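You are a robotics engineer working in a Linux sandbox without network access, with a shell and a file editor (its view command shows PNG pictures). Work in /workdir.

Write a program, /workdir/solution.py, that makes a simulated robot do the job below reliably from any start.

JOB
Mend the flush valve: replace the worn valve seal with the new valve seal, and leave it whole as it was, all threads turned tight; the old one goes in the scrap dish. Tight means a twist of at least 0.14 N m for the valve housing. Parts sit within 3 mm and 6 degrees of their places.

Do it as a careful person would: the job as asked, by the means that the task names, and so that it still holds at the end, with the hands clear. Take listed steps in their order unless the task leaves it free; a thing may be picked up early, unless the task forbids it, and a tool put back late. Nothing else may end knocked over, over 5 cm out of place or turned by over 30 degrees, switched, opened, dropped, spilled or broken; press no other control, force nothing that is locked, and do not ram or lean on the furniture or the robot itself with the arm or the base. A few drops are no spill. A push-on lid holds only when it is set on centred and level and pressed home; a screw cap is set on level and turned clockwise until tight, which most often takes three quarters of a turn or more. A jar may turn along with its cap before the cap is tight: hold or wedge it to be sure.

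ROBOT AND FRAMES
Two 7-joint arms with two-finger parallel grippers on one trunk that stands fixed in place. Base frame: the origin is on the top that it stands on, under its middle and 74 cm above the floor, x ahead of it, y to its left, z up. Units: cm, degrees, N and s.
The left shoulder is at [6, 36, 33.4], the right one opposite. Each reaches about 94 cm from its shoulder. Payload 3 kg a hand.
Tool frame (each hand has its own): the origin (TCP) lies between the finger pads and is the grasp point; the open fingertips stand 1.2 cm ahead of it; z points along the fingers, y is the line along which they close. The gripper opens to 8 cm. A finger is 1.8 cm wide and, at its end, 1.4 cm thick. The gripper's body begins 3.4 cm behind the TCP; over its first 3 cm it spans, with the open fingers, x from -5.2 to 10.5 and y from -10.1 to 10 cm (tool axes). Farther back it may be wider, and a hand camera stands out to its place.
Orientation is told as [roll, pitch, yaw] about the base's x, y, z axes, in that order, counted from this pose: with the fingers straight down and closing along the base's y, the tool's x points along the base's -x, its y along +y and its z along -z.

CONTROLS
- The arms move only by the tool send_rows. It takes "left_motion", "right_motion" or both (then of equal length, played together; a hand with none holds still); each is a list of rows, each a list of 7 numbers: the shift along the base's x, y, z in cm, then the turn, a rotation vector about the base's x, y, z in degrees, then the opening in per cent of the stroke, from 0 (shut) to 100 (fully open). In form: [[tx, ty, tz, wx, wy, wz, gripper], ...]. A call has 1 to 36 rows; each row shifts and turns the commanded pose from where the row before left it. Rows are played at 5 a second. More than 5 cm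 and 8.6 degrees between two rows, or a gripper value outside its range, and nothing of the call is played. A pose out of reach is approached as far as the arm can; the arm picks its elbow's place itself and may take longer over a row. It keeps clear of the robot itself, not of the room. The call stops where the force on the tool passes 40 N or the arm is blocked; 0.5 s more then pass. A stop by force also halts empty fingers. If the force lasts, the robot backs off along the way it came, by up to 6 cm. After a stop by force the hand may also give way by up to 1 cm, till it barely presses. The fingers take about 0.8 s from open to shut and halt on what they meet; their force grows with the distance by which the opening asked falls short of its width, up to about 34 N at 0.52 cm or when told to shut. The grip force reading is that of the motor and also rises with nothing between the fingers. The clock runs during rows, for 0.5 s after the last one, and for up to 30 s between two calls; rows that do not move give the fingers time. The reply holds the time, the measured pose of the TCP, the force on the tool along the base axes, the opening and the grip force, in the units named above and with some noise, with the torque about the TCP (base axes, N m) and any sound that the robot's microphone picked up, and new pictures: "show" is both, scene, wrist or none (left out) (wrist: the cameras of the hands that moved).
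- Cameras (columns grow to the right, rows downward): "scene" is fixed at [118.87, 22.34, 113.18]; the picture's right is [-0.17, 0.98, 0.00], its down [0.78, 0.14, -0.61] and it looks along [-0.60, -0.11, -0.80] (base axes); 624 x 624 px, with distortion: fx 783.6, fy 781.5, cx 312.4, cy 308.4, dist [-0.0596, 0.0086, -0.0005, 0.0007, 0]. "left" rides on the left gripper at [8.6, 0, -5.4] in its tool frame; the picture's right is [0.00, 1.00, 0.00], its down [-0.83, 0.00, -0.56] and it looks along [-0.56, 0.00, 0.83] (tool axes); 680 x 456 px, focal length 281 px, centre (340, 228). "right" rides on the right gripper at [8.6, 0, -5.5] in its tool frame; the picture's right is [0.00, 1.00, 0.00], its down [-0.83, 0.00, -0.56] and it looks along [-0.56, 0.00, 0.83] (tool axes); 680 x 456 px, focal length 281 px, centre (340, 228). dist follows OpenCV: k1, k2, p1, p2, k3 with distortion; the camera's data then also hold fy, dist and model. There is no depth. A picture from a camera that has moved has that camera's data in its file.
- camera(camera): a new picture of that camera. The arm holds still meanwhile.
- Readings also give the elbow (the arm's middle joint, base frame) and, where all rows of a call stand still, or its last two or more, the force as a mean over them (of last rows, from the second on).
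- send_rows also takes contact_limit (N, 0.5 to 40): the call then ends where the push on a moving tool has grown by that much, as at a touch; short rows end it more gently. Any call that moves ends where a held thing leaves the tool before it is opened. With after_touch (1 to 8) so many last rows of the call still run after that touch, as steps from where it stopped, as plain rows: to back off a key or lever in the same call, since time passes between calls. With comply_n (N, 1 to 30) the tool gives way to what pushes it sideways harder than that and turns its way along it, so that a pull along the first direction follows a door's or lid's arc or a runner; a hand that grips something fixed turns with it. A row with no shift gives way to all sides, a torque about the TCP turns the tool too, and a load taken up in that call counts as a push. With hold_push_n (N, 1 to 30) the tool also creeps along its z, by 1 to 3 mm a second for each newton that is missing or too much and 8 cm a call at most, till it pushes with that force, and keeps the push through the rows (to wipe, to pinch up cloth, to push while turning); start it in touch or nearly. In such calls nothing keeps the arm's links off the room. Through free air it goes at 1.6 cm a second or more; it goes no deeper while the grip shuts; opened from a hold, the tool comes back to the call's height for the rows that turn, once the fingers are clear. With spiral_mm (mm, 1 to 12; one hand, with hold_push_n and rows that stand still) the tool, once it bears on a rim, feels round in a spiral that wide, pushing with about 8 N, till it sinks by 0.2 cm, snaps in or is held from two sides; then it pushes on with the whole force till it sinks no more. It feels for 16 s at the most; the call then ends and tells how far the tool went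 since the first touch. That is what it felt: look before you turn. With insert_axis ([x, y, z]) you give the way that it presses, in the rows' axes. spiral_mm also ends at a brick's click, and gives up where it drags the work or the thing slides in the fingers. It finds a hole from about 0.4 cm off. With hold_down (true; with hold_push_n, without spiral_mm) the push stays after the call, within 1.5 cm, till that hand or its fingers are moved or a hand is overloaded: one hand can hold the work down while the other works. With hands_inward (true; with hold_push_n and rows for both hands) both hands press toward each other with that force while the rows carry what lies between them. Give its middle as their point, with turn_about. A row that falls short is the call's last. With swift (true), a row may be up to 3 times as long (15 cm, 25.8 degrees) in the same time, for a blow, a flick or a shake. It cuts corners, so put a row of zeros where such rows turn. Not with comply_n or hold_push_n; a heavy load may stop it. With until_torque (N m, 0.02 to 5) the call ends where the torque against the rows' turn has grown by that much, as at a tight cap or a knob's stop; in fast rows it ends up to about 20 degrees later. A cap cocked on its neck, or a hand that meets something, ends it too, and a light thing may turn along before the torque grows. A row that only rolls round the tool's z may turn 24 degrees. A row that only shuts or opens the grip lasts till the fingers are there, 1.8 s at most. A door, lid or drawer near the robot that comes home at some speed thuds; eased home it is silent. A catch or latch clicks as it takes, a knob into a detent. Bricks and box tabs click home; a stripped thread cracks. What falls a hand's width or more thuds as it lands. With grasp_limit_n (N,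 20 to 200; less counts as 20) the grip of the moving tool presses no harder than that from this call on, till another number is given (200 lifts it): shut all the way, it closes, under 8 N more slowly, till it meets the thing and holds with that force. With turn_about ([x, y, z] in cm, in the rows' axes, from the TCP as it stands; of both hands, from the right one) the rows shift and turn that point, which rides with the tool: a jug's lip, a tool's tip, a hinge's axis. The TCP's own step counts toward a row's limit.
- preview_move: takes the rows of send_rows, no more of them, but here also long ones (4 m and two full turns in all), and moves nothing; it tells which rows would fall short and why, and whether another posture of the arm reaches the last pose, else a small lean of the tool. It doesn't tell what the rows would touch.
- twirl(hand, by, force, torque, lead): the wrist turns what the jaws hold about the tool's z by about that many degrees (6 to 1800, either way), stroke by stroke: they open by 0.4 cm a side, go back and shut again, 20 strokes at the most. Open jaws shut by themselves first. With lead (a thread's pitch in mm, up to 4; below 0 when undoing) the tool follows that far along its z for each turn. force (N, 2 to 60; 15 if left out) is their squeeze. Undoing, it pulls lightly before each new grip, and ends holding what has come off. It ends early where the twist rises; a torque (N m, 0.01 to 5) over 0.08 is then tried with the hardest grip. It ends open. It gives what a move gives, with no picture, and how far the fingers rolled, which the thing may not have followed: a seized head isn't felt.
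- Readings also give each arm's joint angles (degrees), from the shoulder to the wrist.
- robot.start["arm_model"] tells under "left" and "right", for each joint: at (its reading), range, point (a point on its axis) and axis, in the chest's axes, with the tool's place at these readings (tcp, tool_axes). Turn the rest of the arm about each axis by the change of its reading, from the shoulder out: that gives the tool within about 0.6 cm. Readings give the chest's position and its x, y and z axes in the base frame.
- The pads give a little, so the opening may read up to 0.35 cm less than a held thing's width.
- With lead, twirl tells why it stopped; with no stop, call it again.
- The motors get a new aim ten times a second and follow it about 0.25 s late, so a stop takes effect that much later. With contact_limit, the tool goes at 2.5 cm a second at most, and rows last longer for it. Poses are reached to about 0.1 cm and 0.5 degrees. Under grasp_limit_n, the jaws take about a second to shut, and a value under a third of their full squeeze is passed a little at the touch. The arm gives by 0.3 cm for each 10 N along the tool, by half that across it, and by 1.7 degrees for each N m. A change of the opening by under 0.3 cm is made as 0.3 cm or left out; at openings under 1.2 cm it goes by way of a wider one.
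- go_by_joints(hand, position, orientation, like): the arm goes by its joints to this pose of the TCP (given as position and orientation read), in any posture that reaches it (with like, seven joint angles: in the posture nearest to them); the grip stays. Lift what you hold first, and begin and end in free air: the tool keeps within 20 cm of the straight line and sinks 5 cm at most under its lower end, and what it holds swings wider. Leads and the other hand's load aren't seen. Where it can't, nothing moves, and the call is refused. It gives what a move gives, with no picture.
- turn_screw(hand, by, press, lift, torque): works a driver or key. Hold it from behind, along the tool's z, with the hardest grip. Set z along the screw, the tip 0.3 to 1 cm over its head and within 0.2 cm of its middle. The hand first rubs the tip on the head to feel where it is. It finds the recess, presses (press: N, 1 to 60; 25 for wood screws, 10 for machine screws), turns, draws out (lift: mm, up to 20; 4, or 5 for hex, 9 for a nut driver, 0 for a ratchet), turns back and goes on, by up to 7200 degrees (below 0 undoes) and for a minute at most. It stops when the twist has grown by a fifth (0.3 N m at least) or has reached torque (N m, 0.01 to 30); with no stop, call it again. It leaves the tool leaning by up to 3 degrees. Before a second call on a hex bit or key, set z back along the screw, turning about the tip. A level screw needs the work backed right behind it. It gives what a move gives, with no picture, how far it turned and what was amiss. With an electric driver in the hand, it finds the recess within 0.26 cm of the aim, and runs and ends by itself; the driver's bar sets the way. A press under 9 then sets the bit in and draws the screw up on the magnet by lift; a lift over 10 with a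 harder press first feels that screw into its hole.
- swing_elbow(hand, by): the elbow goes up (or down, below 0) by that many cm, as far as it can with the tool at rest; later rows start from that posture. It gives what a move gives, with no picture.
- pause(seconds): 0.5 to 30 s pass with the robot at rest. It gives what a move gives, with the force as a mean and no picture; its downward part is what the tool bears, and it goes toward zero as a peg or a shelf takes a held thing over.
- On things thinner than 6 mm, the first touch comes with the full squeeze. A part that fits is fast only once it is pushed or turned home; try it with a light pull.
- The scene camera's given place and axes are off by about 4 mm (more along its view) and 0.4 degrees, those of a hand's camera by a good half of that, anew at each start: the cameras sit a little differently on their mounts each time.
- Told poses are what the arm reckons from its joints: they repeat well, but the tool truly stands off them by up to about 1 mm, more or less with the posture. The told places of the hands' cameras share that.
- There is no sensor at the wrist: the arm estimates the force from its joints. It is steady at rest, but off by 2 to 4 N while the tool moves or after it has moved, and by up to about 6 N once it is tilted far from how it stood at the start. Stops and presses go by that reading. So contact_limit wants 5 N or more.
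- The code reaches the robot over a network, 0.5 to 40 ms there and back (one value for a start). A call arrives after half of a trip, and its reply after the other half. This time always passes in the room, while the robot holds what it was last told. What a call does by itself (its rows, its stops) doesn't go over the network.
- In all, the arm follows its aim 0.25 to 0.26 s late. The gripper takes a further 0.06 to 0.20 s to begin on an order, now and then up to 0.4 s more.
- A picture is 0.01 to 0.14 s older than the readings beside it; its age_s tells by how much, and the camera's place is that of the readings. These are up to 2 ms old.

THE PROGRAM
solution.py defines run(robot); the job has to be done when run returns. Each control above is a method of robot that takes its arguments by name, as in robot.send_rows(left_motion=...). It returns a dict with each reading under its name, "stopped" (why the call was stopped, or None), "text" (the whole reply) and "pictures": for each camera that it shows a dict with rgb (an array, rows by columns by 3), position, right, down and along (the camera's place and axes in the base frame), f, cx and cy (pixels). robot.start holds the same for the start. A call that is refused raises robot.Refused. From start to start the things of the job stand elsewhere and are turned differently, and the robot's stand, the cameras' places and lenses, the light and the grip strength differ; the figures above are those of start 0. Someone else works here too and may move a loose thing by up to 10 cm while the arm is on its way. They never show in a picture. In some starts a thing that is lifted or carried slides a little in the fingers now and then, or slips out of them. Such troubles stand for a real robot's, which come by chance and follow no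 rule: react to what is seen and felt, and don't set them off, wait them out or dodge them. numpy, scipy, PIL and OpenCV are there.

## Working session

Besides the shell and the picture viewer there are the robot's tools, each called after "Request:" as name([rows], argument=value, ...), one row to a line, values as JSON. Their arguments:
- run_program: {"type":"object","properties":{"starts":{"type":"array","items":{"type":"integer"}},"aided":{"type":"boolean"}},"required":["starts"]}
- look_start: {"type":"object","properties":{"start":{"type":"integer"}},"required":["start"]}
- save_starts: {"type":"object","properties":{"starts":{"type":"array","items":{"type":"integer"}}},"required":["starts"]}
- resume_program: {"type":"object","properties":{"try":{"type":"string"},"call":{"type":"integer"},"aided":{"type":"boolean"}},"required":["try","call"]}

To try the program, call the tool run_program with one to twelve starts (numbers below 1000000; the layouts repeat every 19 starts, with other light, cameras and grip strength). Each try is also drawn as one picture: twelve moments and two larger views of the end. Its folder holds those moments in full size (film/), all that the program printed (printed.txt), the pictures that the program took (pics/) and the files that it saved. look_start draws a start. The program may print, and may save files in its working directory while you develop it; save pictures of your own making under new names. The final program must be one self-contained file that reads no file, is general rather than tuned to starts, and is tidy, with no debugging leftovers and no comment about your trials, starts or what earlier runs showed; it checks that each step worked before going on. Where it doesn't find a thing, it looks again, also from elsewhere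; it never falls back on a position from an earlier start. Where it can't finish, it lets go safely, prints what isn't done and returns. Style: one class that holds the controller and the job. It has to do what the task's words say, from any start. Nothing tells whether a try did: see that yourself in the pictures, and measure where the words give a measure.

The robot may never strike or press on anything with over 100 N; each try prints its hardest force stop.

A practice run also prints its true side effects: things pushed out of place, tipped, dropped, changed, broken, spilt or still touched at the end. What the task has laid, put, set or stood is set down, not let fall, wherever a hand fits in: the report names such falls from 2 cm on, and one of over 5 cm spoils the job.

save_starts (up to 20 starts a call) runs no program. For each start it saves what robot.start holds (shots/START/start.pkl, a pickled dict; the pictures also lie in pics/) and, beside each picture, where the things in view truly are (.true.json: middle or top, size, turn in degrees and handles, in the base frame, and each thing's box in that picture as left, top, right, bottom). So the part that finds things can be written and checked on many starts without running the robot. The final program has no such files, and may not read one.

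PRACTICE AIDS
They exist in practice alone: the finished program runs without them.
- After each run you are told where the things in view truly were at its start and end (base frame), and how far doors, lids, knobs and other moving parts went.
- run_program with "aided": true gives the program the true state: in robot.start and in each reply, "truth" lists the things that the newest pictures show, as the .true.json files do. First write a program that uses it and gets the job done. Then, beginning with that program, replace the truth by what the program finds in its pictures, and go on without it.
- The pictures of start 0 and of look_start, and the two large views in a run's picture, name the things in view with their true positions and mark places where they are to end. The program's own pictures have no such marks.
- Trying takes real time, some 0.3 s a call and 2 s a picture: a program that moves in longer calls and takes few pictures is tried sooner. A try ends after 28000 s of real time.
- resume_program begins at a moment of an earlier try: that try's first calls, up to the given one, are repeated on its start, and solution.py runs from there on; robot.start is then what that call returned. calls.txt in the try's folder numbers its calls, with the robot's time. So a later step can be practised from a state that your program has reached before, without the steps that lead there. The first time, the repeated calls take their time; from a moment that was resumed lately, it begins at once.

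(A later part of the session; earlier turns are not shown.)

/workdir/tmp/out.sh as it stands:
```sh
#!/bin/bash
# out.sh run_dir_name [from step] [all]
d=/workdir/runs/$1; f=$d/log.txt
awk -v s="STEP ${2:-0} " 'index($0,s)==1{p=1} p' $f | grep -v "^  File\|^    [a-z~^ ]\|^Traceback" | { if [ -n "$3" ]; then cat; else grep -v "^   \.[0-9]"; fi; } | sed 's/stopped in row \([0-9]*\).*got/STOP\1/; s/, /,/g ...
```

Request:
run_program(starts=[24,37,38,39,41,42,44,45,48,51,54,55], aided=true)

```text
start 24: the program ran to its end; ended at 912 s after 543 calls; force stops 0; side effects: none; picture: runs/038_start24/film.png
truly, at the start (base frame, cm): valve base middle [6.8, 16.5, 6.9], turned -104.0 degrees; new valve seal middle [19.9, 40.4, 1.1], turned -77.0 degrees; valve housing middle [6.8, 16.5, 7.3], turned -104.0 degrees; flush button middle [6.8, 16.5, 13.4], turned -104.0 degrees; scrap dish top [17.9, -19.9, 0.4], turned 127.0 degrees; valve leaflet middle [45.5, 12.2, 13.3], turned -110.0 degrees; yellow t-shirt middle [40.9, 64.9, 4.2], its own corners (two of the hem, then the upper outer ends) [[40.9, 72.3, 0.5], [42.3, 65.0, 0.5], [31.6, 59.6, 0.5], [49.4, 69.9, 0.5]], the middle of its top edge [40.0, 57.0, 1.1], 19% lying open; small washing basket middle [41.0, 65.0, 4.3], turned 180.0 degrees; spares tray middle [19.9, 40.4, 0.6], turned -77.0 degrees
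truly, at the end (base frame, cm): valve base middle [6.7, 16.6, 6.9], turned -103.0 degrees; valve housing middle [6.7, 16.6, 7.3], turned 10.0 degrees; flush button middle [6.7, 16.6, 13.4], turned -103.0 degrees; worn valve seal middle [18.5, -20.1, 1.1], turned 74.0 degrees; scrap dish top [17.7, -20.1, 0.4], turned 128.0 degrees; yellow t-shirt middle [40.9, 64.9, 4.2], its own corners (two of the hem, then the upper outer ends) [[40.9, 72.3, 0.5], [42.3, 65.0, 0.5], [31.6, 59.6, 0.5], [49.4, 69.9, 0.5]], the middle of its top edge [40.0, 57.0, 1.1], 19% lying open

start 37: the program ran to its end; ended at 805 s after 489 calls; force stops 0; side effects: none; picture: runs/038_start37/film.png
truly, at the start (base frame, cm): valve base middle [27.8, 3.9, 6.9], turned 78.0 degrees; new valve seal middle [14.5, -10.7, 1.1], turned 52.0 degrees; valve housing middle [27.8, 3.9, 7.3], turned 78.0 degrees; flush button middle [27.8, 3.9, 13.4], turned 78.0 degrees; scrap dish top [54.7, 27.0, 0.4], turned -121.0 degrees; scrap dish middle [54.7, 27.0, 1.1], turned 59.0 degrees; valve leaflet middle [22.9, 25.2, 13.3], turned 47.0 degrees
truly, at the end (base frame, cm): valve base middle [27.8, 3.7, 6.9], turned 77.0 degrees; valve housing middle [27.8, 3.7, 7.3], turned 159.0 degrees; flush button middle [27.8, 3.7, 13.4], turned 76.0 degrees; worn valve seal middle [55.4, 27.6, 1.1], turned 57.0 degrees; scrap dish top [55.0, 26.7, 0.4], turned -121.0 degrees

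start 38: the program ran to its end; ended at 778 s after 485 calls; force stops 1, the hardest at 41 N; side effects: none; picture: runs/038_start38/film.png
truly, at the start (base frame, cm): valve base middle [41.4, 8.8, 6.9], turned 59.0 degrees; new valve seal middle [14.2, -9.2, 1.1], turned 34.0 degrees; valve housing middle [41.4, 8.8, 7.3], turned 59.0 degrees; flush button middle [41.4, 8.8, 13.4], turned 59.0 degrees; scrap dish top [53.3, 24.7, 0.4], turned -98.0 degrees; scrap dish middle [53.3, 24.7, 1.1], turned 82.0 degrees; valve leaflet middle [24.3, 25.3, 13.3], turned 50.0 degrees
truly, at the end (base frame, cm): valve base middle [41.4, 8.7, 6.9], turned 57.0 degrees; valve housing middle [41.4, 8.7, 7.3], turned 77.0 degrees; flush button middle [41.4, 8.7, 13.4], turned 57.0 degrees; worn valve seal middle [54.0, 25.1, 1.1], turned 65.0 degrees; scrap dish top [53.1, 24.8, 0.4], turned -97.0 degrees

start 39: the program ran to its end; ended at 870 s after 499 calls; force stops 0; side effects: none; picture: runs/038_start39/film.png
truly, at the start (base frame, cm): valve base middle [34.0, -1.1, 6.9], turned 23.0 degrees; new valve seal middle [20.2, -15.6, 1.1], turned 16.0 degrees; valve housing middle [34.0, -1.1, 7.3], turned 23.0 degrees; flush button middle [34.0, -1.1, 13.4], turned 23.0 degrees; scrap dish top [59.7, 22.8, 0.4], turned -121.0 degrees; scrap dish middle [59.7, 22.8, 1.1], turned 59.0 degrees; valve leaflet middle [25.1, 22.1, 13.3], turned 32.0 degrees
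truly, at the end (base frame, cm): valve base middle [34.2, 0.3, 6.9], turned 18.0 degrees; valve housing middle [34.2, 0.3, 7.3], turned 117.0 degrees; worn valve seal middle [58.8, 22.6, 1.1], turned 35.0 degrees; scrap dish top [59.5, 22.9, 0.4], turned -122.0 degrees

start 41: the program ran to its end; ended at 899 s after 560 calls; force stops 0; side effects: none; picture: runs/038_start41/film.png
truly, at the start (base frame, cm): valve base middle [43.0, 8.7, 6.9], turned 98.0 degrees; new valve seal middle [17.7, -12.9, 1.1], turned 45.0 degrees; valve housing middle [43.0, 8.7, 7.3], turned 98.0 degrees; flush button middle [43.0, 8.7, 13.4], turned 98.0 degrees; scrap dish top [58.3, 24.4, 0.4], turned -110.0 degrees; scrap dish middle [58.3, 24.4, 1.1], turned 70.0 degrees; valve leaflet middle [24.6, 24.5, 13.3], turned 31.0 degrees
truly, at the end (base frame, cm): valve base middle [42.8, 8.8, 6.9], turned 97.0 degrees; valve housing middle [42.8, 8.8, 7.3], turned 151.0 degrees; flush button middle [42.8, 8.8, 13.4], turned 94.0 degrees; worn valve seal middle [59.1, 25.0, 1.1], turned 28.0 degrees; scrap dish top [58.9, 24.0, 0.4], turned -110.0 degrees

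start 42: the program ran to its end; ended at 223 s after 134 calls; force stops 0; side effects: fv base on the floor; fv housing on the floor; picture: runs/038_start42/film.png
truly, at the start (base frame, cm): valve base middle [40.2, -4.9, 6.9], turned 25.0 degrees; new valve seal middle [16.6, -14.4, 1.1], turned 43.0 degrees; valve housing middle [40.2, -4.9, 7.3], turned 25.0 degrees; flush button middle [40.2, -4.9, 13.4], turned 25.0 degrees; scrap dish top [65.1, 27.0, 0.4], turned -123.0 degrees; valve leaflet middle [29.0, 26.2, 13.3], turned 47.0 degrees; scrap dish middle [65.1, 27.0, 1.1], turned 57.0 degrees
truly, at the end (base frame, cm): valve base middle [29.2, -56.8, -67.1], turned 145.0 degrees; new valve seal middle [16.6, -14.4, 1.1], turned 43.0 degrees; valve housing middle [29.2, -56.8, -66.7], turned 152.0 degrees; flush button middle [53.9, 9.0, 1.0], turned 60.0 degrees; scrap dish top [65.1, 27.0, 0.4], turned -123.0 degrees; spares tray middle [16.6, -14.4, 0.6], turned 43.0 degrees; valve leaflet middle [29.0, 26.2, 13.3], turned 47.0 degrees
FAILED unscrew the housing

start 44: the program ran to its end; ended at 796 s after 470 calls; force stops 0; side effects: none; picture: runs/038_start44/film.png
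truly, at the start (base frame, cm): valve base middle [42.7, -4.4, 6.9], turned 73.0 degrees; new valve seal middle [16.9, -14.5, 1.1], turned 31.0 degrees; valve housing middle [42.7, -4.4, 7.3], turned 73.0 degrees; flush button middle [42.7, -4.4, 13.4], turned 73.0 degrees; scrap dish top [65.3, 27.8, 0.4], turned -136.0 degrees; scrap dish middle [65.3, 27.8, 1.1], turned 44.0 degrees; valve leaflet middle [32.5, 30.0, 13.3], turned 59.0 degrees
truly, at the end (base frame, cm): valve base middle [42.7, -4.5, 6.9], turned 73.0 degrees; valve housing middle [42.7, -4.5, 7.3], turned 9.0 degrees; flush button middle [42.7, -4.5, 13.4], turned 74.0 degrees; worn valve seal middle [65.7, 26.9, 1.1], turned -77.0 degrees; scrap dish top [65.2, 27.6, 0.4], turned -136.0 degrees

start 45: the program ran to its end; ended at 757 s after 464 calls; force stops 0; side effects: none; picture: runs/038_start45/film.png
truly, at the start (base frame, cm): valve base middle [49.1, -17.4, 6.9], turned 92.0 degrees; new valve seal middle [44.1, -32.6, 1.1], turned 105.0 degrees; valve housing middle [49.1, -17.4, 7.3], turned 92.0 degrees; flush button middle [49.1, -17.4, 13.4], turned 92.0 degrees; scrap dish top [39.8, 26.0, 0.4], turned -125.0 degrees; spares tray middle [44.1, -32.6, 0.6], turned 105.0 degrees; scrap dish middle [39.8, 26.0, 1.1], turned 55.0 degrees; yellow t-shirt middle [24.1, -59.9, 4.2], its own corners (two of the hem, then the upper outer ends) [[24.1, -67.3, 0.5], [22.7, -60.0, 0.5], [33.4, -54.6, 0.5], [15.6, -64.9, 0.5]], the middle of its top edge [25.0, -52.0, 1.1], 19% lying open
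truly, at the end (base frame, cm): valve base middle [49.1, -17.8, 6.9], turned 80.0 degrees; valve housing middle [49.1, -17.8, 7.3], turned 161.0 degrees; flush button middle [49.1, -17.8, 13.4], turned 81.0 degrees; worn valve seal middle [39.8, 25.1, 1.1], turned -107.0 degrees; scrap dish top [39.6, 26.1, 0.4], turned -124.0 degrees; yellow t-shirt middle [24.1, -59.9, 4.2], its own corners (two of the hem, then the upper outer ends) [[24.1, -67.3, 0.5], [22.7, -60.0, 0.5], [33.4, -54.6, 0.5], [15.6, -64.9, 0.5]], the middle of its top edge [25.0, -52.0, 1.1], 19% lying open; small washing basket middle [24.0, -60.0, 4.3], turned 0.0 degrees

start 48: the program ran to its end; ended at 726 s after 441 calls; force stops 0; side effects: none; picture: runs/038_start48/film.png
truly, at the start (base frame, cm): valve base middle [40.9, 5.9, 6.9], turned 38.0 degrees; new valve seal middle [13.7, -9.4, 1.1], turned 8.0 degrees; valve housing middle [40.9, 5.9, 7.3], turned 38.0 degrees; flush button middle [40.9, 5.9, 13.4], turned 38.0 degrees; scrap dish top [56.1, 25.9, 0.4], turned -115.0 degrees; valve leaflet middle [32.0, 32.0, 13.3], turned 41.0 degrees; scrap dish middle [56.1, 25.9, 1.1], turned 65.0 degrees
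truly, at the end (base frame, cm): valve base middle [40.5, 6.1, 6.9], turned 30.0 degrees; valve housing middle [40.5, 6.1, 7.3], turned 105.0 degrees; flush button middle [40.5, 6.1, 13.4], turned 30.0 degrees; worn valve seal middle [57.2, 26.2, 1.1], turned -3.0 degrees; scrap dish top [56.2, 26.1, 0.4], turned -115.0 degrees

start 51: the program ran to its end; ended at 520 s after 304 calls; force stops 0; side effects: none; picture: runs/038_start51/film.png
truly, at the start (base frame, cm): valve base middle [44.1, 1.4, 6.9], turned 61.0 degrees; new valve seal middle [11.4, -17.5, 1.1], turned 13.0 degrees; valve housing middle [44.1, 1.4, 7.3], turned 61.0 degrees; flush button middle [44.1, 1.4, 13.4], turned 61.0 degrees; scrap dish top [54.5, 16.8, 0.4], turned -115.0 degrees; scrap dish middle [54.5, 16.8, 1.1], turned 65.0 degrees; valve leaflet middle [22.8, 19.1, 13.3], turned 60.0 degrees
truly, at the end (base frame, cm): valve base middle [44.2, 1.5, 6.9], turned 66.0 degrees; new valve seal middle [11.4, -17.5, 1.1], turned 13.0 degrees; valve plunger middle [61.6, 35.9, 3.2], turned 120.0 degrees; valve float middle [61.5, 35.9, 1.8], turned 120.0 degrees; valve housing middle [63.1, -0.1, 5.1], turned 144.0 degrees; flush button middle [33.0, -19.7, 1.0], turned 60.0 degrees; worn valve seal middle [55.1, 17.4, 1.1], turned 51.0 degrees; scrap dish top [54.6, 16.7, 0.4], turned -115.0 degrees; spares tray middle [11.4, -17.5, 0.6], turned 13.0 degrees; yellow t-shirt middle [-20.3, -22.4, 4.0], its own corners (two of the hem, then the upper outer ends) [[-25.3, -27.9, 0.5], [-21.1, -21.6, 0.5], [-9.5, -25.0, 0.5], [-30.0, -20.3, 0.5]], the middle of its top edge [-14.1, -16.8, 1.1], 19% lying open; small washing basket middle [-20.6, -22.3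, 4.3], turned -43.0 degrees; valve leaflet middle [22.8, 19.1, 13.3], turned 60.0 degrees
FAILED put the new seal on

start 54: the program ran to its end; ended at 754 s after 489 calls; force stops 0; side effects: none; picture: runs/038_start54/film.png
truly, at the start (base frame, cm): valve base middle [49.8, -15.3, 6.9], turned 46.0 degrees; new valve seal middle [39.6, -35.2, 1.1], turned 62.0 degrees; valve housing middle [49.8, -15.3, 7.3], turned 46.0 degrees; flush button middle [49.8, -15.3, 13.4], turned 46.0 degrees; scrap dish top [46.8, 24.8, 0.4], turned -105.0 degrees; spares tray middle [39.6, -35.2, 0.6], turned 62.0 degrees; scrap dish middle [46.8, 24.8, 1.1], turned 75.0 degrees
truly, at the end (base frame, cm): valve base middle [49.4, -15.9, 6.9], turned 30.0 degrees; valve housing middle [49.4, -15.9, 7.3], turned 78.0 degrees; flush button middle [49.4, -15.9, 13.4], turned 26.0 degrees; worn valve seal middle [47.3, 25.6, 1.1], turned 19.0 degrees; scrap dish top [46.9, 24.8, 0.4], turned -105.0 degrees; yellow t-shirt middle [24.0, -59.9, 4.2], its own corners (two of the hem, then the upper outer ends) [[24.1, -67.3, 0.5], [22.7, -60.0, 0.5], [33.4, -54.6, 0.5], [15.6, -64.9, 0.5]], the middle of its top edge [25.0, -52.0, 1.1], 19% lying open; small washing basket middle [24.0, -60.0, 4.3], turned 0.0 degrees

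start 55: the program ran to its end; ended at 697 s after 444 calls; force stops 0; side effects: none; picture: runs/038_start55/film.png
truly, at the start (base frame, cm): valve base middle [53.2, 8.1, 6.9], turned 98.0 degrees; new valve seal middle [25.0, -13.0, 1.1], turned 33.0 degrees; valve housing middle [53.2, 8.1, 7.3], turned 98.0 degrees; flush button middle [53.2, 8.1, 13.4], turned 98.0 degrees; scrap dish top [62.8, 29.4, 0.4], turned -147.0 degrees; scrap dish middle [62.8, 29.4, 1.1], turned 33.0 degrees; valve leaflet middle [24.7, 20.6, 13.3], turned 30.0 degrees; spares tray middle [25.0, -13.0, 0.6], turned 33.0 degrees
truly, at the end (base frame, cm): valve base middle [53.8, 8.1, 6.9], turned 87.0 degrees; valve housing middle [53.8, 8.1, 7.3], turned 171.0 degrees; flush button middle [53.8, 8.1, 13.4], turned 87.0 degrees; worn valve seal middle [62.9, 30.4, 1.1], turned 107.0 degrees; scrap dish top [63.2, 29.5, 0.4], turned -147.0 degrees
```

```bash
cd /workdir; grep -n "Setback\|FAILED\|REFUSED\|NOT FOUND\|passed its limit at\|left the tool\|thud" runs/038_start*/log.txt | cut -c1-220 | sed 's/runs.038_//; s/log.txt//'
```

```text
start38/:494:   .458 742s r 22 {'contact_limit': 30} p[40.85, 8.88, 13.89] o[-0.2, 0.4, 94.4] f[-1.0, 1.5, 1.2] tz-0.04 w4.11 heard: snap stopped in row 16 (right hand): the force on the tool passed its l
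start39/:187:Setback: the hand does not get to its work
start39/:290:Setback: the seal has slid in the fingers
start41/:234:Setback: the worn seal does not come up the rod
start41/:332:   .316 553s l 16  p[45.47, -14.84, 26.0] o[0.0, -0.1, -12.3] f[-0.3, -0.2, 1.2] tz0.21 w0.0 heard: thud, thud stopped in row 8 (left hand): the held thing left the tool; the commanded pose i
start41/:333:Setback: the left hand has lost the seal
start42/:38:   .39 88s r 22  p[24.99, -65.96, 46.17] o[0.0, -0.1, -29.8] f[1.0, 1.0, -0.2] tz0.01 w7.17 heard: thud
start42/:49:  spot#49 valve 2 NOT FOUND (array([ 29.2, -56.8, -74. ]), 145.0, 0)
start42/:50:  spot#49 valve 14 NOT FOUND (array([ 29.2, -56.8, -74. ]), 145.0, 0)
start42/:52:  spot#51 valve 23 NOT FOUND (array([ 29.2, -56.8, -74. ]), 145.0, 0)
start42/:54:  spot#53 valve 31 NOT FOUND (array([ 29.2, -56.8, -74. ]), 145.0, 0)
start42/:56:  spot#55 valve 39 NOT FOUND (array([ 29.2, -56.8, -74. ]), 145.0, 0)
start42/:58:  spot#57 valve 47 NOT FOUND (array([ 29.2, -56.8, -74. ]), 145.0, 0)
start42/:60:  spot#59 valve 55 NOT FOUND (array([ 29.2, -56.8, -74. ]), 145.0, 0)
start42/:61:Setback: the valve is nowhere to be seen
start42/:63:  spot#61 valve 2 NOT FOUND (array([ 29.2, -56.8, -74. ]), 145.0, 0)
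start42/:64:  spot#61 valve 14 NOT FOUND (array([ 29.2, -56.8, -74. ]), 145.0, 0)
start42/:66:  spot#63 valve 23 NOT FOUND (array([ 29.2, -56.8, -74. ]), 145.0, 0)
start42/:68:  spot#65 valve 31 NOT FOUND (array([ 29.2, -56.8, -74. ]), 145.0, 0)
start42/:70:  spot#67 valve 39 NOT FOUND (array([ 29.2, -56.8, -74. ]), 145.0, 0)
start42/:72:  spot#69 valve 47 NOT FOUND (array([ 29.2, -56.8, -74. ]), 145.0, 0)
start42/:74:  spot#71 valve 55 NOT FOUND (array([ 29.2, -56.8, -74. ]), 145.0, 0)
start42/:75:Setback: the valve is nowhere to be seen
start42/:77:  spot#73 valve 2 NOT FOUND (array([ 29.2, -56.8, -74. ]), 145.0, 0)
start42/:78:  spot#73 valve 14 NOT FOUND (array([ 29.2, -56.8, -74. ]), 145.0, 0)
start42/:80:  spot#75 valve 23 NOT FOUND (array([ 29.2, -56.8, -74. ]), 145.0, 0)
start42/:82:  spot#77 valve 31 NOT FOUND (array([ 29.2, -56.8, -74. ]), 145.0, 0)
start42/:84:  spot#79 valve 39 NOT FOUND (array([ 29.2, -56.8, -74. ]), 145.0, 0)
start42/:86:  spot#81 valve 47 NOT FOUND (array([ 29.2, -56.8, -74. ]), 145.0, 0)
start42/:88:  spot#83 valve 55 NOT FOUND (array([ 29.2, -56.8, -74. ]), 145.0, 0)
start42/:89:Setback: the valve is nowhere to be seen
start42/:91:  spot#85 valve 2 NOT FOUND (array([ 29.2, -56.8, -74. ]), 145.0, 0)
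start42/:92:  spot#85 valve 14 NOT FOUND (array([ 29.2, -56.8, -74. ]), 145.0, 0)
start42/:94:  spot#87 valve 23 NOT FOUND (array([ 29.2, -56.8, -74. ]), 145.0, 0)
start42/:96:  spot#89 valve 31 NOT FOUND (array([ 29.2, -56.8, -74. ]), 145.0, 0)
start42/:98:  spot#91 valve 39 NOT FOUND (array([ 29.2, -56.8, -74. ]), 145.0, 0)
start42/:100:  spot#93 valve 47 NOT FOUND (array([ 29.2, -56.8, -74. ]), 145.0, 0)
start42/:102:  spot#95 valve 55 NOT FOUND (array([ 29.2, -56.8, -74. ]), 145.0, 0)
start42/:103:Setback: the valve is nowhere to be seen
start42/:105:  spot#97 valve 2 NOT FOUND (array([ 29.2, -56.8, -74. ]), 145.0, 0)
start42/:106:  spot#97 valve 14 NOT FOUND (array([ 29.2, -56.8, -74. ]), 145.0, 0)
start42/:108:  spot#99 valve 23 NOT FOUND (array([ 29.2, -56.8, -74. ]), 145.0, 0)
start42/:110:  spot#101 valve 31 NOT FOUND (array([ 29.2, -56.8, -74. ]), 145.0, 0)
start42/:112:  spot#103 valve 39 NOT FOUND (array([ 29.2, -56.8, -74. ]), 145.0, 0)
start42/:114:  spot#105 valve 47 NOT FOUND (array([ 29.2, -56.8, -74. ]), 145.0, 0)
start42/:116:  spot#107 valve 55 NOT FOUND (array([ 29.2, -56.8, -74. ]), 145.0, 0)
start42/:117:Setback: the valve is nowhere to be seen
start42/:119:  spot#109 valve 2 NOT FOUND (array([ 29.2, -56.8, -74. ]), 145.0, 0)
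start42/:120:  spot#109 valve 14 NOT FOUND (array([ 29.2, -56.8, -74. ]), 145.0, 0)
start42/:122:  spot#111 valve 23 NOT FOUND (array([ 29.2, -56.8, -74. ]), 145.0, 0)
start42/:124:  spot#113 valve 31 NOT FOUND (array([ 29.2, -56.8, -74. ]), 145.0, 0)
start42/:126:  spot#115 valve 39 NOT FOUND (array([ 29.2, -56.8, -74. ]), 145.0, 0)
start42/:128:  spot#117 valve 47 NOT FOUND (array([ 29.2, -56.8, -74. ]), 145.0, 0)
start42/:130:  spot#119 valve 55 NOT FOUND (array([ 29.2, -56.8, -74. ]), 145.0, 0)
start42/:131:Setback: the valve is nowhere to be seen
start42/:133:  spot#121 valve 2 NOT FOUND (array([ 29.2, -56.8, -74. ]), 145.0, 0)
start42/:134:  spot#121 valve 14 NOT FOUND (array([ 29.2, -56.8, -74. ]), 145.0, 0)
start42/:136:  spot#123 valve 23 NOT FOUND (array([ 29.2, -56.8, -74. ]), 145.0, 0)
start42/:138:  spot#125 valve 31 NOT FOUND (array([ 29.2, -56.8, -74. ]), 145.0, 0)
start42/:140:  spot#127 valve 39 NOT FOUND (array([ 29.2, -56.8, -74. ]), 145.0, 0)
start42/:142:  spot#129 valve 47 NOT FOUND (array([ 29.2, -56.8, -74. ]), 145.0, 0)
start42/:144:  spot#131 valve 55 NOT FOUND (array([ 29.2, -56.8, -74. ]), 145.0, 0)
start42/:145:Setback: the valve is nowhere to be seen
start42/:146:FAILED unscrew the housing
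start44/:243:  spot#227 valve 2 NOT FOUND (array([42.1,  2. ,  0. ]), 72.0, 0)
start51/:243:Setback: the left hand has missed the seal
start51/:256:Setback: the left hand has missed the seal
start51/:269:Setback: the left hand has missed the seal
start51/:282:Setback: the left hand has missed the seal
start51/:295:Setback: the left hand has missed the seal
start51/:308:Setback: the left hand has missed the seal
start51/:321:Setback: the left hand has missed the seal
start51/:324:FAILED put the new seal on
start54/:252:Setback: the seal has slid in the fingers
start54/:489:  spot#458 button 2 NOT FOUND (array([58.6, -2.4,  0. ]), 57.0, 0)
start54/:491:Setback: the button has moved
start55/:294:   .276 454s l 8  p[58.4, 49.52, 18.08] o[0.1, -0.1, -30.6] f[-0.9, 1.5, -0.2] tz-0.19 w0.0 heard: thud stopped in row 8 (left hand): the held thing left the tool; the commanded pose is now t
start55/:295:Setback: the left hand has lost the plunger
```

```bash
cd /workdir && W=210 tmp/out.sh 038_start42 2 all | tail -62
```

```text
 .82 154s l 8 p[28.27,-4.96,33.99] o[-0.1,33.9,179.8] f[0.5,-1.3,-0.7] tz0.19 w5.75 
 spot#83 valve 55 NOT FOUND (array([ 29.2,-56.8,-74. ]),145.0,0)
Setback: the valve is nowhere to be seen
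 .84 157s l 8 p[40.22,-5.02,27.65] o[0.0,0.2,179.9] f[-0.2,0.7,0.3] tz0.13 w5.75 
 spot#85 valve 2 NOT FOUND (array([ 29.2,-56.8,-74. ]),145.0,0)
 spot#85 valve 14 NOT FOUND (array([ 29.2,-56.8,-74. ]),145.0,0)
 .86 160s l 10 p[40.22,-4.89,44.0] o[-0.2,34.2,150.1] f[0.3,0.8,-1.2] tz-0.16 w5.75 
 spot#87 valve 23 NOT FOUND (array([ 29.2,-56.8,-74. ]),145.0,0)
 .88 162s l 8 p[55.21,-4.95,33.99] o[0.1,33.6,165.0] f[-0.4,-0.7,-0.1] tz0.08 w5.75 
 spot#89 valve 31 NOT FOUND (array([ 29.2,-56.8,-74. ]),145.0,0)
 .90 165s l 9 p[40.21,10.01,33.95] o[0.1,34.2,-165.0] f[1.1,0.3,0.1] tz0.1 w5.75 
 spot#91 valve 39 NOT FOUND (array([ 29.2,-56.8,-74. ]),145.0,0)
 .92 168s l 12 p[40.21,-19.98,34.05] o[-0.2,34.0,165.2] f[1.8,0.1,-1.5] tz0.05 w5.75 
 spot#93 valve 47 NOT FOUND (array([ 29.2,-56.8,-74. ]),145.0,0)
 .94 171s l 8 p[28.31,-4.97,34.0] o[-0.2,34.1,179.8] f[0.9,0.4,0.9] tz-0.02 w5.75 
 spot#95 valve 55 NOT FOUND (array([ 29.2,-56.8,-74. ]),145.0,0)
Setback: the valve is nowhere to be seen
 .96 174s l 8 p[40.19,-4.94,27.58] o[0.2,-0.2,179.9] f[-1.2,0.0,0.1] tz-0.07 w5.75 
 spot#97 valve 2 NOT FOUND (array([ 29.2,-56.8,-74. ]),145.0,0)
 spot#97 valve 14 NOT FOUND (array([ 29.2,-56.8,-74. ]),145.0,0)
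 .98 177s l 10 p[40.28,-5.0,44.12] o[-0.1,34.0,150.0] f[-1.2,0.7,-0.5] tz-0.06 w5.75 
 spot#99 valve 23 NOT FOUND (array([ 29.2,-56.8,-74. ]),145.0,0)
 .100 180s l 8 p[55.23,-4.93,33.99] o[0.3,34.1,165.4] f[0.7,-0.8,1.3] tz0.01 w5.75 
 spot#101 valve 31 NOT FOUND (array([ 29.2,-56.8,-74. ]),145.0,0)
 .102 182s l 9 p[40.24,10.08,33.97] o[0.0,33.8,-165.3] f[0.0,0.0,-0.1] tz0.07 w5.75 
 spot#103 valve 39 NOT FOUND (array([ 29.2,-56.8,-74. ]),145.0,0)
 .104 186s l 12 p[40.17,-20.04,33.95] o[0.0,34.5,165.2] f[0.9,0.5,0.2] tz-0.18 w5.75 
 spot#105 valve 47 NOT FOUND (array([ 29.2,-56.8,-74. ]),145.0,0)
 .106 188s l 8 p[28.27,-4.88,34.02] o[0.1,33.6,179.7] f[1.4,-0.5,-0.4] tz0.12 w5.75 
 spot#107 valve 55 NOT FOUND (array([ 29.2,-56.8,-74. ]),145.0,0)
Setback: the valve is nowhere to be seen
 .108 192s l 8 p[40.29,-4.98,27.66] o[-0.2,0.0,-179.8] f[-0.6,0.8,0.1] tz0.11 w5.75 
 spot#109 valve 2 NOT FOUND (array([ 29.2,-56.8,-74. ]),145.0,0)
 spot#109 valve 14 NOT FOUND (array([ 29.2,-56.8,-74. ]),145.0,0)
 .110 194s l 10 p[40.12,-4.94,43.98] o[-0.2,34.3,149.8] f[0.1,0.2,-2.6] tz0.03 w5.75 
 spot#111 valve 23 NOT FOUND (array([ 29.2,-56.8,-74. ]),145.0,0)
 .112 197s l 8 p[55.24,-4.99,33.91] o[0.4,33.9,165.0] f[0.5,-0.7,-0.8] tz0.05 w5.75 
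 spot#113 valve 31 NOT FOUND (array([ 29.2,-56.8,-74. ]),145.0,0)
 .114 199s l 9 p[40.28,10.03,33.99] o[-0.2,34.1,-165.0] f[0.9,-0.6,-1.4] tz-0.07 w5.75 
 spot#115 valve 39 NOT FOUND (array([ 29.2,-56.8,-74. ]),145.0,0)
 .116 203s l 12 p[40.23,-20.0,33.96] o[0.2,33.7,165.2] f[-2.3,0.2,0.7] tz-0.04 w5.75 
 spot#117 valve 47 NOT FOUND (array([ 29.2,-56.8,-74. ]),145.0,0)
 .118 205s l 8 p[28.21,-4.92,34.01] o[-0.5,34.2,179.7] f[0.6,-1.9,-0.7] tz0.09 w5.75 
 spot#119 valve 55 NOT FOUND (array([ 29.2,-56.8,-74. ]),145.0,0)
Setback: the valve is nowhere to be seen
 .120 208s l 8 p[40.28,-4.98,27.62] o[0.1,-0.2,-179.9] f[-0.9,-1.0,0.0] tz0.08 w5.75 
 spot#121 valve 2 NOT FOUND (array([ 29.2,-56.8,-74. ]),145.0,0)
 spot#121 valve 14 NOT FOUND (array([ 29.2,-56.8,-74. ]),145.0,0)
 .122 211s l 10 p[40.13,-4.94,44.04] o[0.3,34.1,150.3] f[-0.7,0.8,-0.7] tz0.01 w5.75 
 spot#123 valve 23 NOT FOUND (array([ 29.2,-56.8,-74. ]),145.0,0)
 .124 214s l 8 p[55.3,-5.0,33.99] o[-0.1,34.1,164.5] f[-1.4,0.1,0.6] tz-0.13 w5.75 
 spot#125 valve 31 NOT FOUND (array([ 29.2,-56.8,-74. ]),145.0,0)
 .126 216s l 9 p[40.17,10.02,33.96] o[0.1,34.1,-164.6] f[1.0,-1.3,-1.1] tz0.11 w5.75 
 spot#127 valve 39 NOT FOUND (array([ 29.2,-56.8,-74. ]),145.0,0)
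 .128 220s l 12 p[40.24,-19.97,33.98] o[-0.1,33.6,164.8] f[0.7,0.4,0.8] tz0.19 w5.75 
 spot#129 valve 47 NOT FOUND (array([ 29.2,-56.8,-74. ]),145.0,0)
 .130 222s l 8 p[28.29,-4.89,33.96] o[-0.5,34.3,179.8] f[1.8,-0.3,-1.1] tz-0.03 w5.75 
 spot#131 valve 55 NOT FOUND (array([ 29.2,-56.8,-74. ]),145.0,0)
Setback: the valve is nowhere to be seen
FAILED unscrew the housing
END ('valve',array([ 29.2,-56.8,-74. ]),145.0,0) ('seal',array([ 16.6,-14.4, 0.4]),43.0,0) ('housing',array([ 29.2,-56.8,-71.8]),152.0,0) ('button',array([53.9, 9. , 0. ]),60.0,0) ('dish',array([65.1,27. , 0. ]
134 223.0 s camera
```

View /workdir/runs/038_start42/film.png

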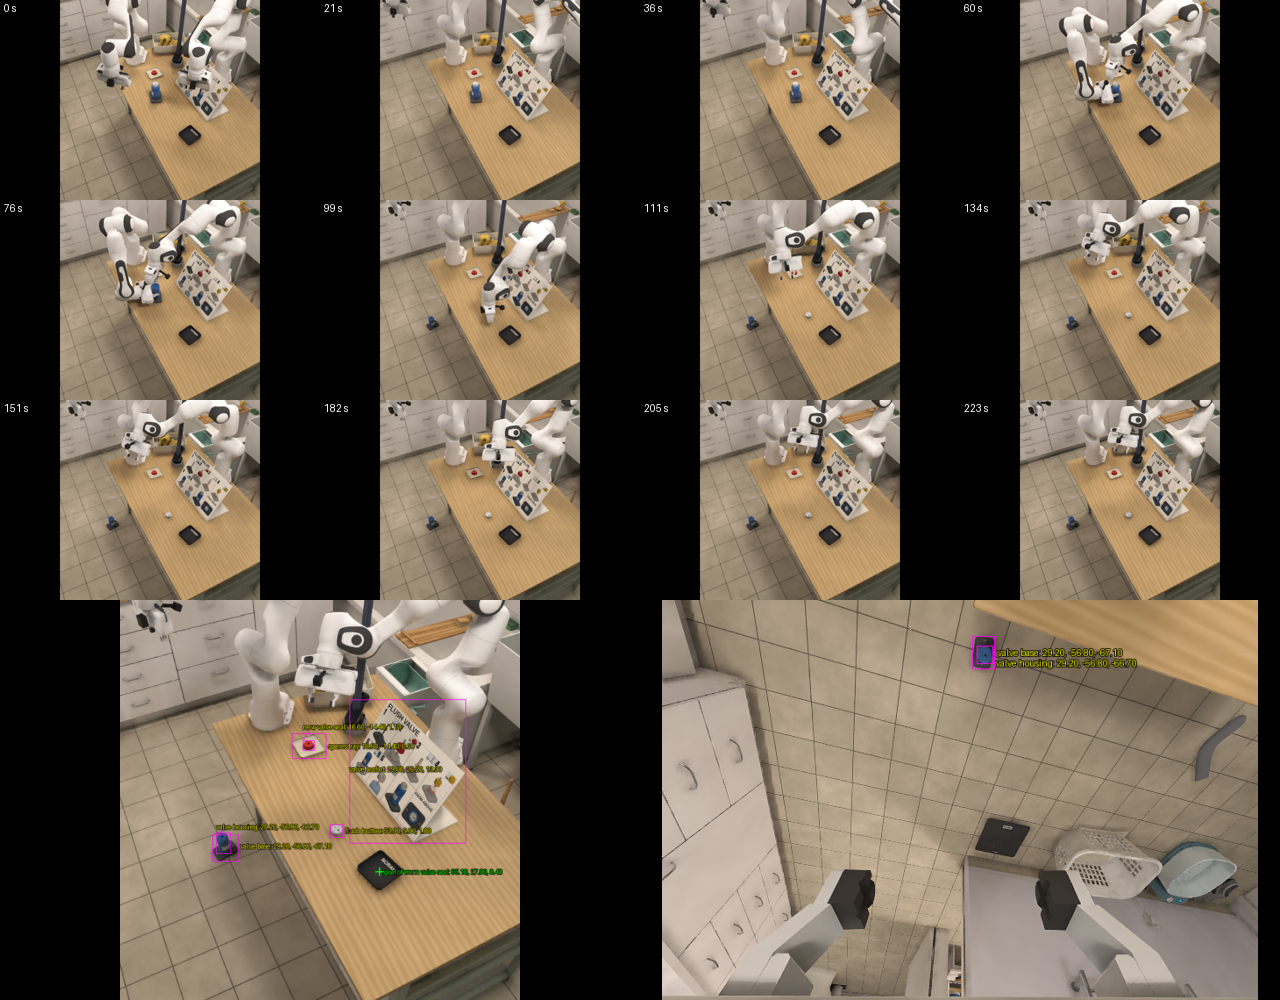

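```bash
cd /workdir && W=230 tmp/out.sh 038_start42 1 all | head -36; echo; W=200 tmp/out.sh 038_start38 1 all | head -32
```

```text
STEP 1 pull the button off call 17 t 35.7
 .18 43s r 21 p[46.19,-15.36,22.06] o[-132.4,90.0,168.0] f[1.4,-0.8,2.5] tz0.0 w7.99 
 spot#19 valve 2 [39.89 -4.57 0. ] 25.3 err [-0.31 0.33 0. ] yaw 25.0 tilt 0
 .20 44s r 2 p[46.19,-15.37,22.05] o[-127.0,90.0,173.4] f[1.3,-0.8,2.6] tz0.0 w7.62 
 .21 47s r 9 p[45.89,-14.98,7.07] o[-175.2,89.9,124.8] f[1.3,-1.1,2.2] tz0.12 w7.62 
 spot#22 valve 2 [39.79 -4.38 0. ] 26.8 err [-0.41 0.52 0. ] yaw 25.0 tilt 0
 .23 48s r 5 p[42.2,-8.65,6.92] o[-169.7,89.9,130.4] f[0.7,-2.4,2.0] tz-0.07 w7.62 
 .24 51s r 12 {'contact_limit': 8} p[39.99,-4.64,7.08] o[-27.1,89.8,-87.1] f[0.3,-1.0,1.6] tz-0.13 w7.62 
 .25 53s r 2 p[40.0,-4.66,7.08] o[-35.0,89.8,-95.0] f[0.2,-0.8,1.6] tz-0.12 w5.58 
 .26 60s l 29 p[39.8,-4.41,22.35] o[0.3,-0.1,-99.9] f[-0.5,-1.8,0.2] tz0.07 w7.99 
 .27 61s l 2 p[39.8,-4.41,22.35] o[0.3,-0.1,-99.9] f[-0.5,-1.9,0.3] tz0.06 w6.29 
 .28 62s l 4 p[39.83,-4.38,17.27] o[-0.4,0.1,-99.9] f[-0.3,0.1,0.0] tz0.11 w6.29 
 spot#29 valve 2 [40.23 -4.96 0. ] 24.8 err [ 0.03 -0.06 0. ] yaw 25.0 tilt 0
 .30 63s l 3 p[40.18,-4.91,16.33] o[0.3,0.0,-99.9] f[-1.9,-2.0,1.3] tz0.08 w6.29 
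 .31 65s l 6 {'contact_limit': 8} p[40.24,-5.01,14.48] o[-0.2,0.1,-100.2] f[0.1,0.4,-0.8] tz-0.03 w6.29 
 .32 66s l 4 {'contact_limit': 7} p[40.26,-5.02,13.88] o[-0.2,0.1,-100.2] f[0.1,1.0,0.4] tz-0.08 w6.29 
 .33 68s l 2 p[40.21,-4.97,13.77] o[-0.2,0.1,-99.9] f[-0.5,0.8,0.0] tz-0.12 w4.11 
 .34 76s l 33 p[40.25,-4.95,18.42] o[0.0,0.0,-100.0] f[-0.7,-0.7,-0.3] tz-0.13 w4.11 heard: pop
 learn#35 button [40.23 -4.92 17.05] up [-0. 0.] err [ 0.03 -0.02 -0.05] yaw 25 25.0 tilt 0
 .36 78s r 2 p[40.02,-4.66,7.08] o[-40.9,90.0,-100.9] f[0.0,-2.4,2.9] tz-0.22 w7.17 
 .37 80s r 10 p[46.3,-15.38,7.06] o[-58.1,90.0,-118.2] f[1.4,-1.5,0.7] tz-0.11 w7.17 
 .38 82s r 9 p[46.23,-15.35,18.91] o[-56.0,89.9,-116.1] f[-0.4,-1.6,-1.1] tz-0.16 w7.17 
 .39 88s r 22 p[24.99,-65.96,46.17] o[0.0,-0.1,-29.8] f[1.0,1.0,-0.2] tz0.01 w7.17 heard: thud
 .40 93s l 13 p[54.02,8.93,13.4] o[-0.2,0.0,-64.7] f[-1.8,1.0,0.7] tz-0.14 w4.11 
 check#41 button [53.98 8.94 12.02] up [-0. 0.] err [-0.02 -0.06 -0.08] yaw 60 60.0 tilt 0
 .42 95s l 6 p[54.07,9.06,4.37] o[-0.2,0.0,-64.7] f[0.6,0.6,0.4] tz0.03 w4.11 
 .43 96s l 5 {'contact_limit': 8} p[53.98,9.02,2.36] o[-0.2,0.0,-64.6] f[-0.5,-0.2,-1.2] tz-0.04 w4.11 
 .44 99s l 20 {'contact_limit': 5} p[54.02,8.91,1.3] o[-0.2,0.0,-64.7] f[-0.5,-0.5,1.1] tz-0.09 w4.11 STOP10
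 .45 100s l 2 p[54.0,8.96,1.3] o[-0.2,0.3,-64.7] f[-2.3,0.0,0.1] tz-0.02 w5.75 
 .46 102s l 7 p[53.97,9.0,13.27] o[-0.2,0.3,-64.6] f[-0.8,-2.4,-1.8] tz-0.04 w5.75 
 spot#47 button 2 [54. 9. 0.] 60.0 err [ 0.1 -0. 0. ] yaw 60.0 tilt 0
STEP 2 unscrew the housing call 47 t 101.9
 .48 105s l 10 p[40.22,-5.0,27.63] o[0.1,-0.1,-60.3] f[-0.7,1.4,-1.5] tz-0.12 w5.75 
 spot#49 valve 2 NOT FOUND (array([ 29.2,-56.8,-74. ]),145.0,0)
 spot#49 valve 14 NOT FOUND (array([ 29.2,-56.8,-74. ]),145.0,0)
 .50 108s l 13 p[40.27,-5.01,34.08] o[0.1,34.2,-119.7] f[1.6,-0.7,-1.8] tz0.11 w5.75 

STEP 1 pull the button off call 17 t 34.0
 .18 43s r 27 p[47.38,-1.47,22.09] o[120.9,89.8,60.9] f[-0.2,-2.3,-3.2] tz-0.16 w8.01 
 spot#19 valve 2 [41.27 8.91 0. ] 59.5 err [-0.13 0.11 0. ] yaw 59.0 tilt 0
 .20 44s r 2 p[47.38,-1.49,22.1] o[-152.3,89.9,147.7] f[-0.3,-2.4,-3.3] tz-0.25 w7.59 
 .21 46s r 9 p[47.31,-1.49,6.94] o[-157.8,89.9,142.2] f[-0.1,-2.0,-2.4] tz0.05 w7.59 
 spot#22 valve 2 [41.25 8.95 0. ] 59.7 err [-0.15 0.15 0. ] yaw 59.0 tilt 0
 .23 48s r 5 p[43.7,4.7,6.92] o[-155.3,89.9,144.7] f[0.6,-1.4,-3.2] tz-0.07 w7.59 
 .24 51s r 12 {'contact_limit': 8} p[41.47,8.52,7.08] o[-40.6,89.7,-100.6] f[0.9,-2.3,-2.7] tz-0.03 w7.59 
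 .25 53s r 2 p[41.48,8.52,7.07] o[-41.1,89.7,-101.1] f[0.6,-2.5,-2.4] tz-0.08 w5.61 
 .26 58s l 23 p[41.22,8.93,22.38] o[0.0,0.0,-79.7] f[-0.3,0.8,-0.4] tz0.05 w8.01 
 .27 59s l 2 p[41.22,8.94,22.38] o[0.0,0.0,-79.7] f[-0.3,0.8,-0.5] tz0.03 w6.29 
 .28 60s l 4 p[41.25,8.99,17.29] o[0.0,0.1,-80.2] f[-0.8,0.8,0.9] tz0.12 w6.29 
 spot#29 valve 2 [41.4 8.8 0. ] 58.7 err [ 0. -0. 0.] yaw 59.0 tilt 0
 .30 62s l 3 p[41.43,8.82,16.35] o[0.0,0.1,-80.2] f[-0.5,0.6,1.2] tz0.1 w6.29 
 .31 63s l 6 {'contact_limit': 8} p[41.37,8.74,14.41] o[0.0,-0.2,-79.9] f[-0.8,1.1,-0.1] tz0.12 w6.29 
 .32 64s l 3 {'contact_limit': 7} p[41.37,8.83,13.87] o[0.0,-0.2,-79.9] f[0.0,0.4,-0.5] tz0.23 w6.29 
 .33 66s l 2 p[41.39,8.83,13.86] o[-0.1,0.0,-79.8] f[-0.1,0.4,-0.2] tz0.19 w4.07 
 .34 73s l 33 p[41.42,8.8,18.48] o[-0.1,0.0,-79.8] f[-0.3,0.8,-0.6] tz0.02 w4.07 heard: pop
 learn#35 button [41.48 8.76 17.02] up [-0. -0.] err [0.08 0.06 0.02] yaw 59 59.0 tilt 0
 .36 74s r 2 p[41.49,8.5,7.07] o[-35.8,89.7,-95.8] f[1.7,-0.9,-2.5] tz0.13 w7.19 
 .37 77s r 9 p[47.3,-1.66,7.07] o[-38.7,89.7,-98.7] f[0.7,-0.5,-3.5] tz0.22 w7.19 
 .38 79s r 9 p[47.35,-1.62,19.0] o[-35.2,89.7,-95.2] f[-0.4,-0.8,-4.7] tz-0.02 w7.19 
 .39 85s r 28 p[24.97,-66.0,45.95] o[0.2,0.2,-15.0] f[-0.3,0.1,-0.3] tz0.01 w7.19 
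 .40 92s l 13 p[61.44,6.02,13.53] o[-0.1,0.2,-48.8] f[-0.3,0.8,-0.2] tz0.12 w4.07 
 check#41 button [61.51 5.98 12. ] up [ 0. -0.] err [ 0.11 -0.02 0. ] yaw 90 90.0 tilt 0
 .42 94s l 6 p[61.39,6.05,4.49] o[0.0,-0.4,-48.8] f[0.2,0.2,0.5] tz-0.05 w4.07 
 .43 96s l 5 {'contact_limit': 8} p[61.46,6.04,2.58] o[-0.2,0.4,-48.8] f[-1.0,0.1,-0.3] tz-0.06 w4.07 
 .44 98s l 20 {'contact_limit': 5} p[61.46,6.07,1.48] o[-0.2,0.4,-48.8] f[-0.9,1.6,0.3] tz0.1 w4.07 STOP9
 .45 99s l 2 p[61.46,6.07,1.47] o[-0.2,0.4,-48.8] f[-0.9,1.5,0.1] tz0.09 w5.68 
 .46 101s l 7 p[61.38,6.07,13.49] o[-0.2,0.4,-48.8] f[0.4,0.3,-0.7] tz0.08 w5.68 
 spot#47 button 2 [61.49 6. 0. ] 89.7 err [-0.01 0. 0. ] yaw 90.0 tilt 0
STEP 2 unscrew the housing call 47 t 100.9
```

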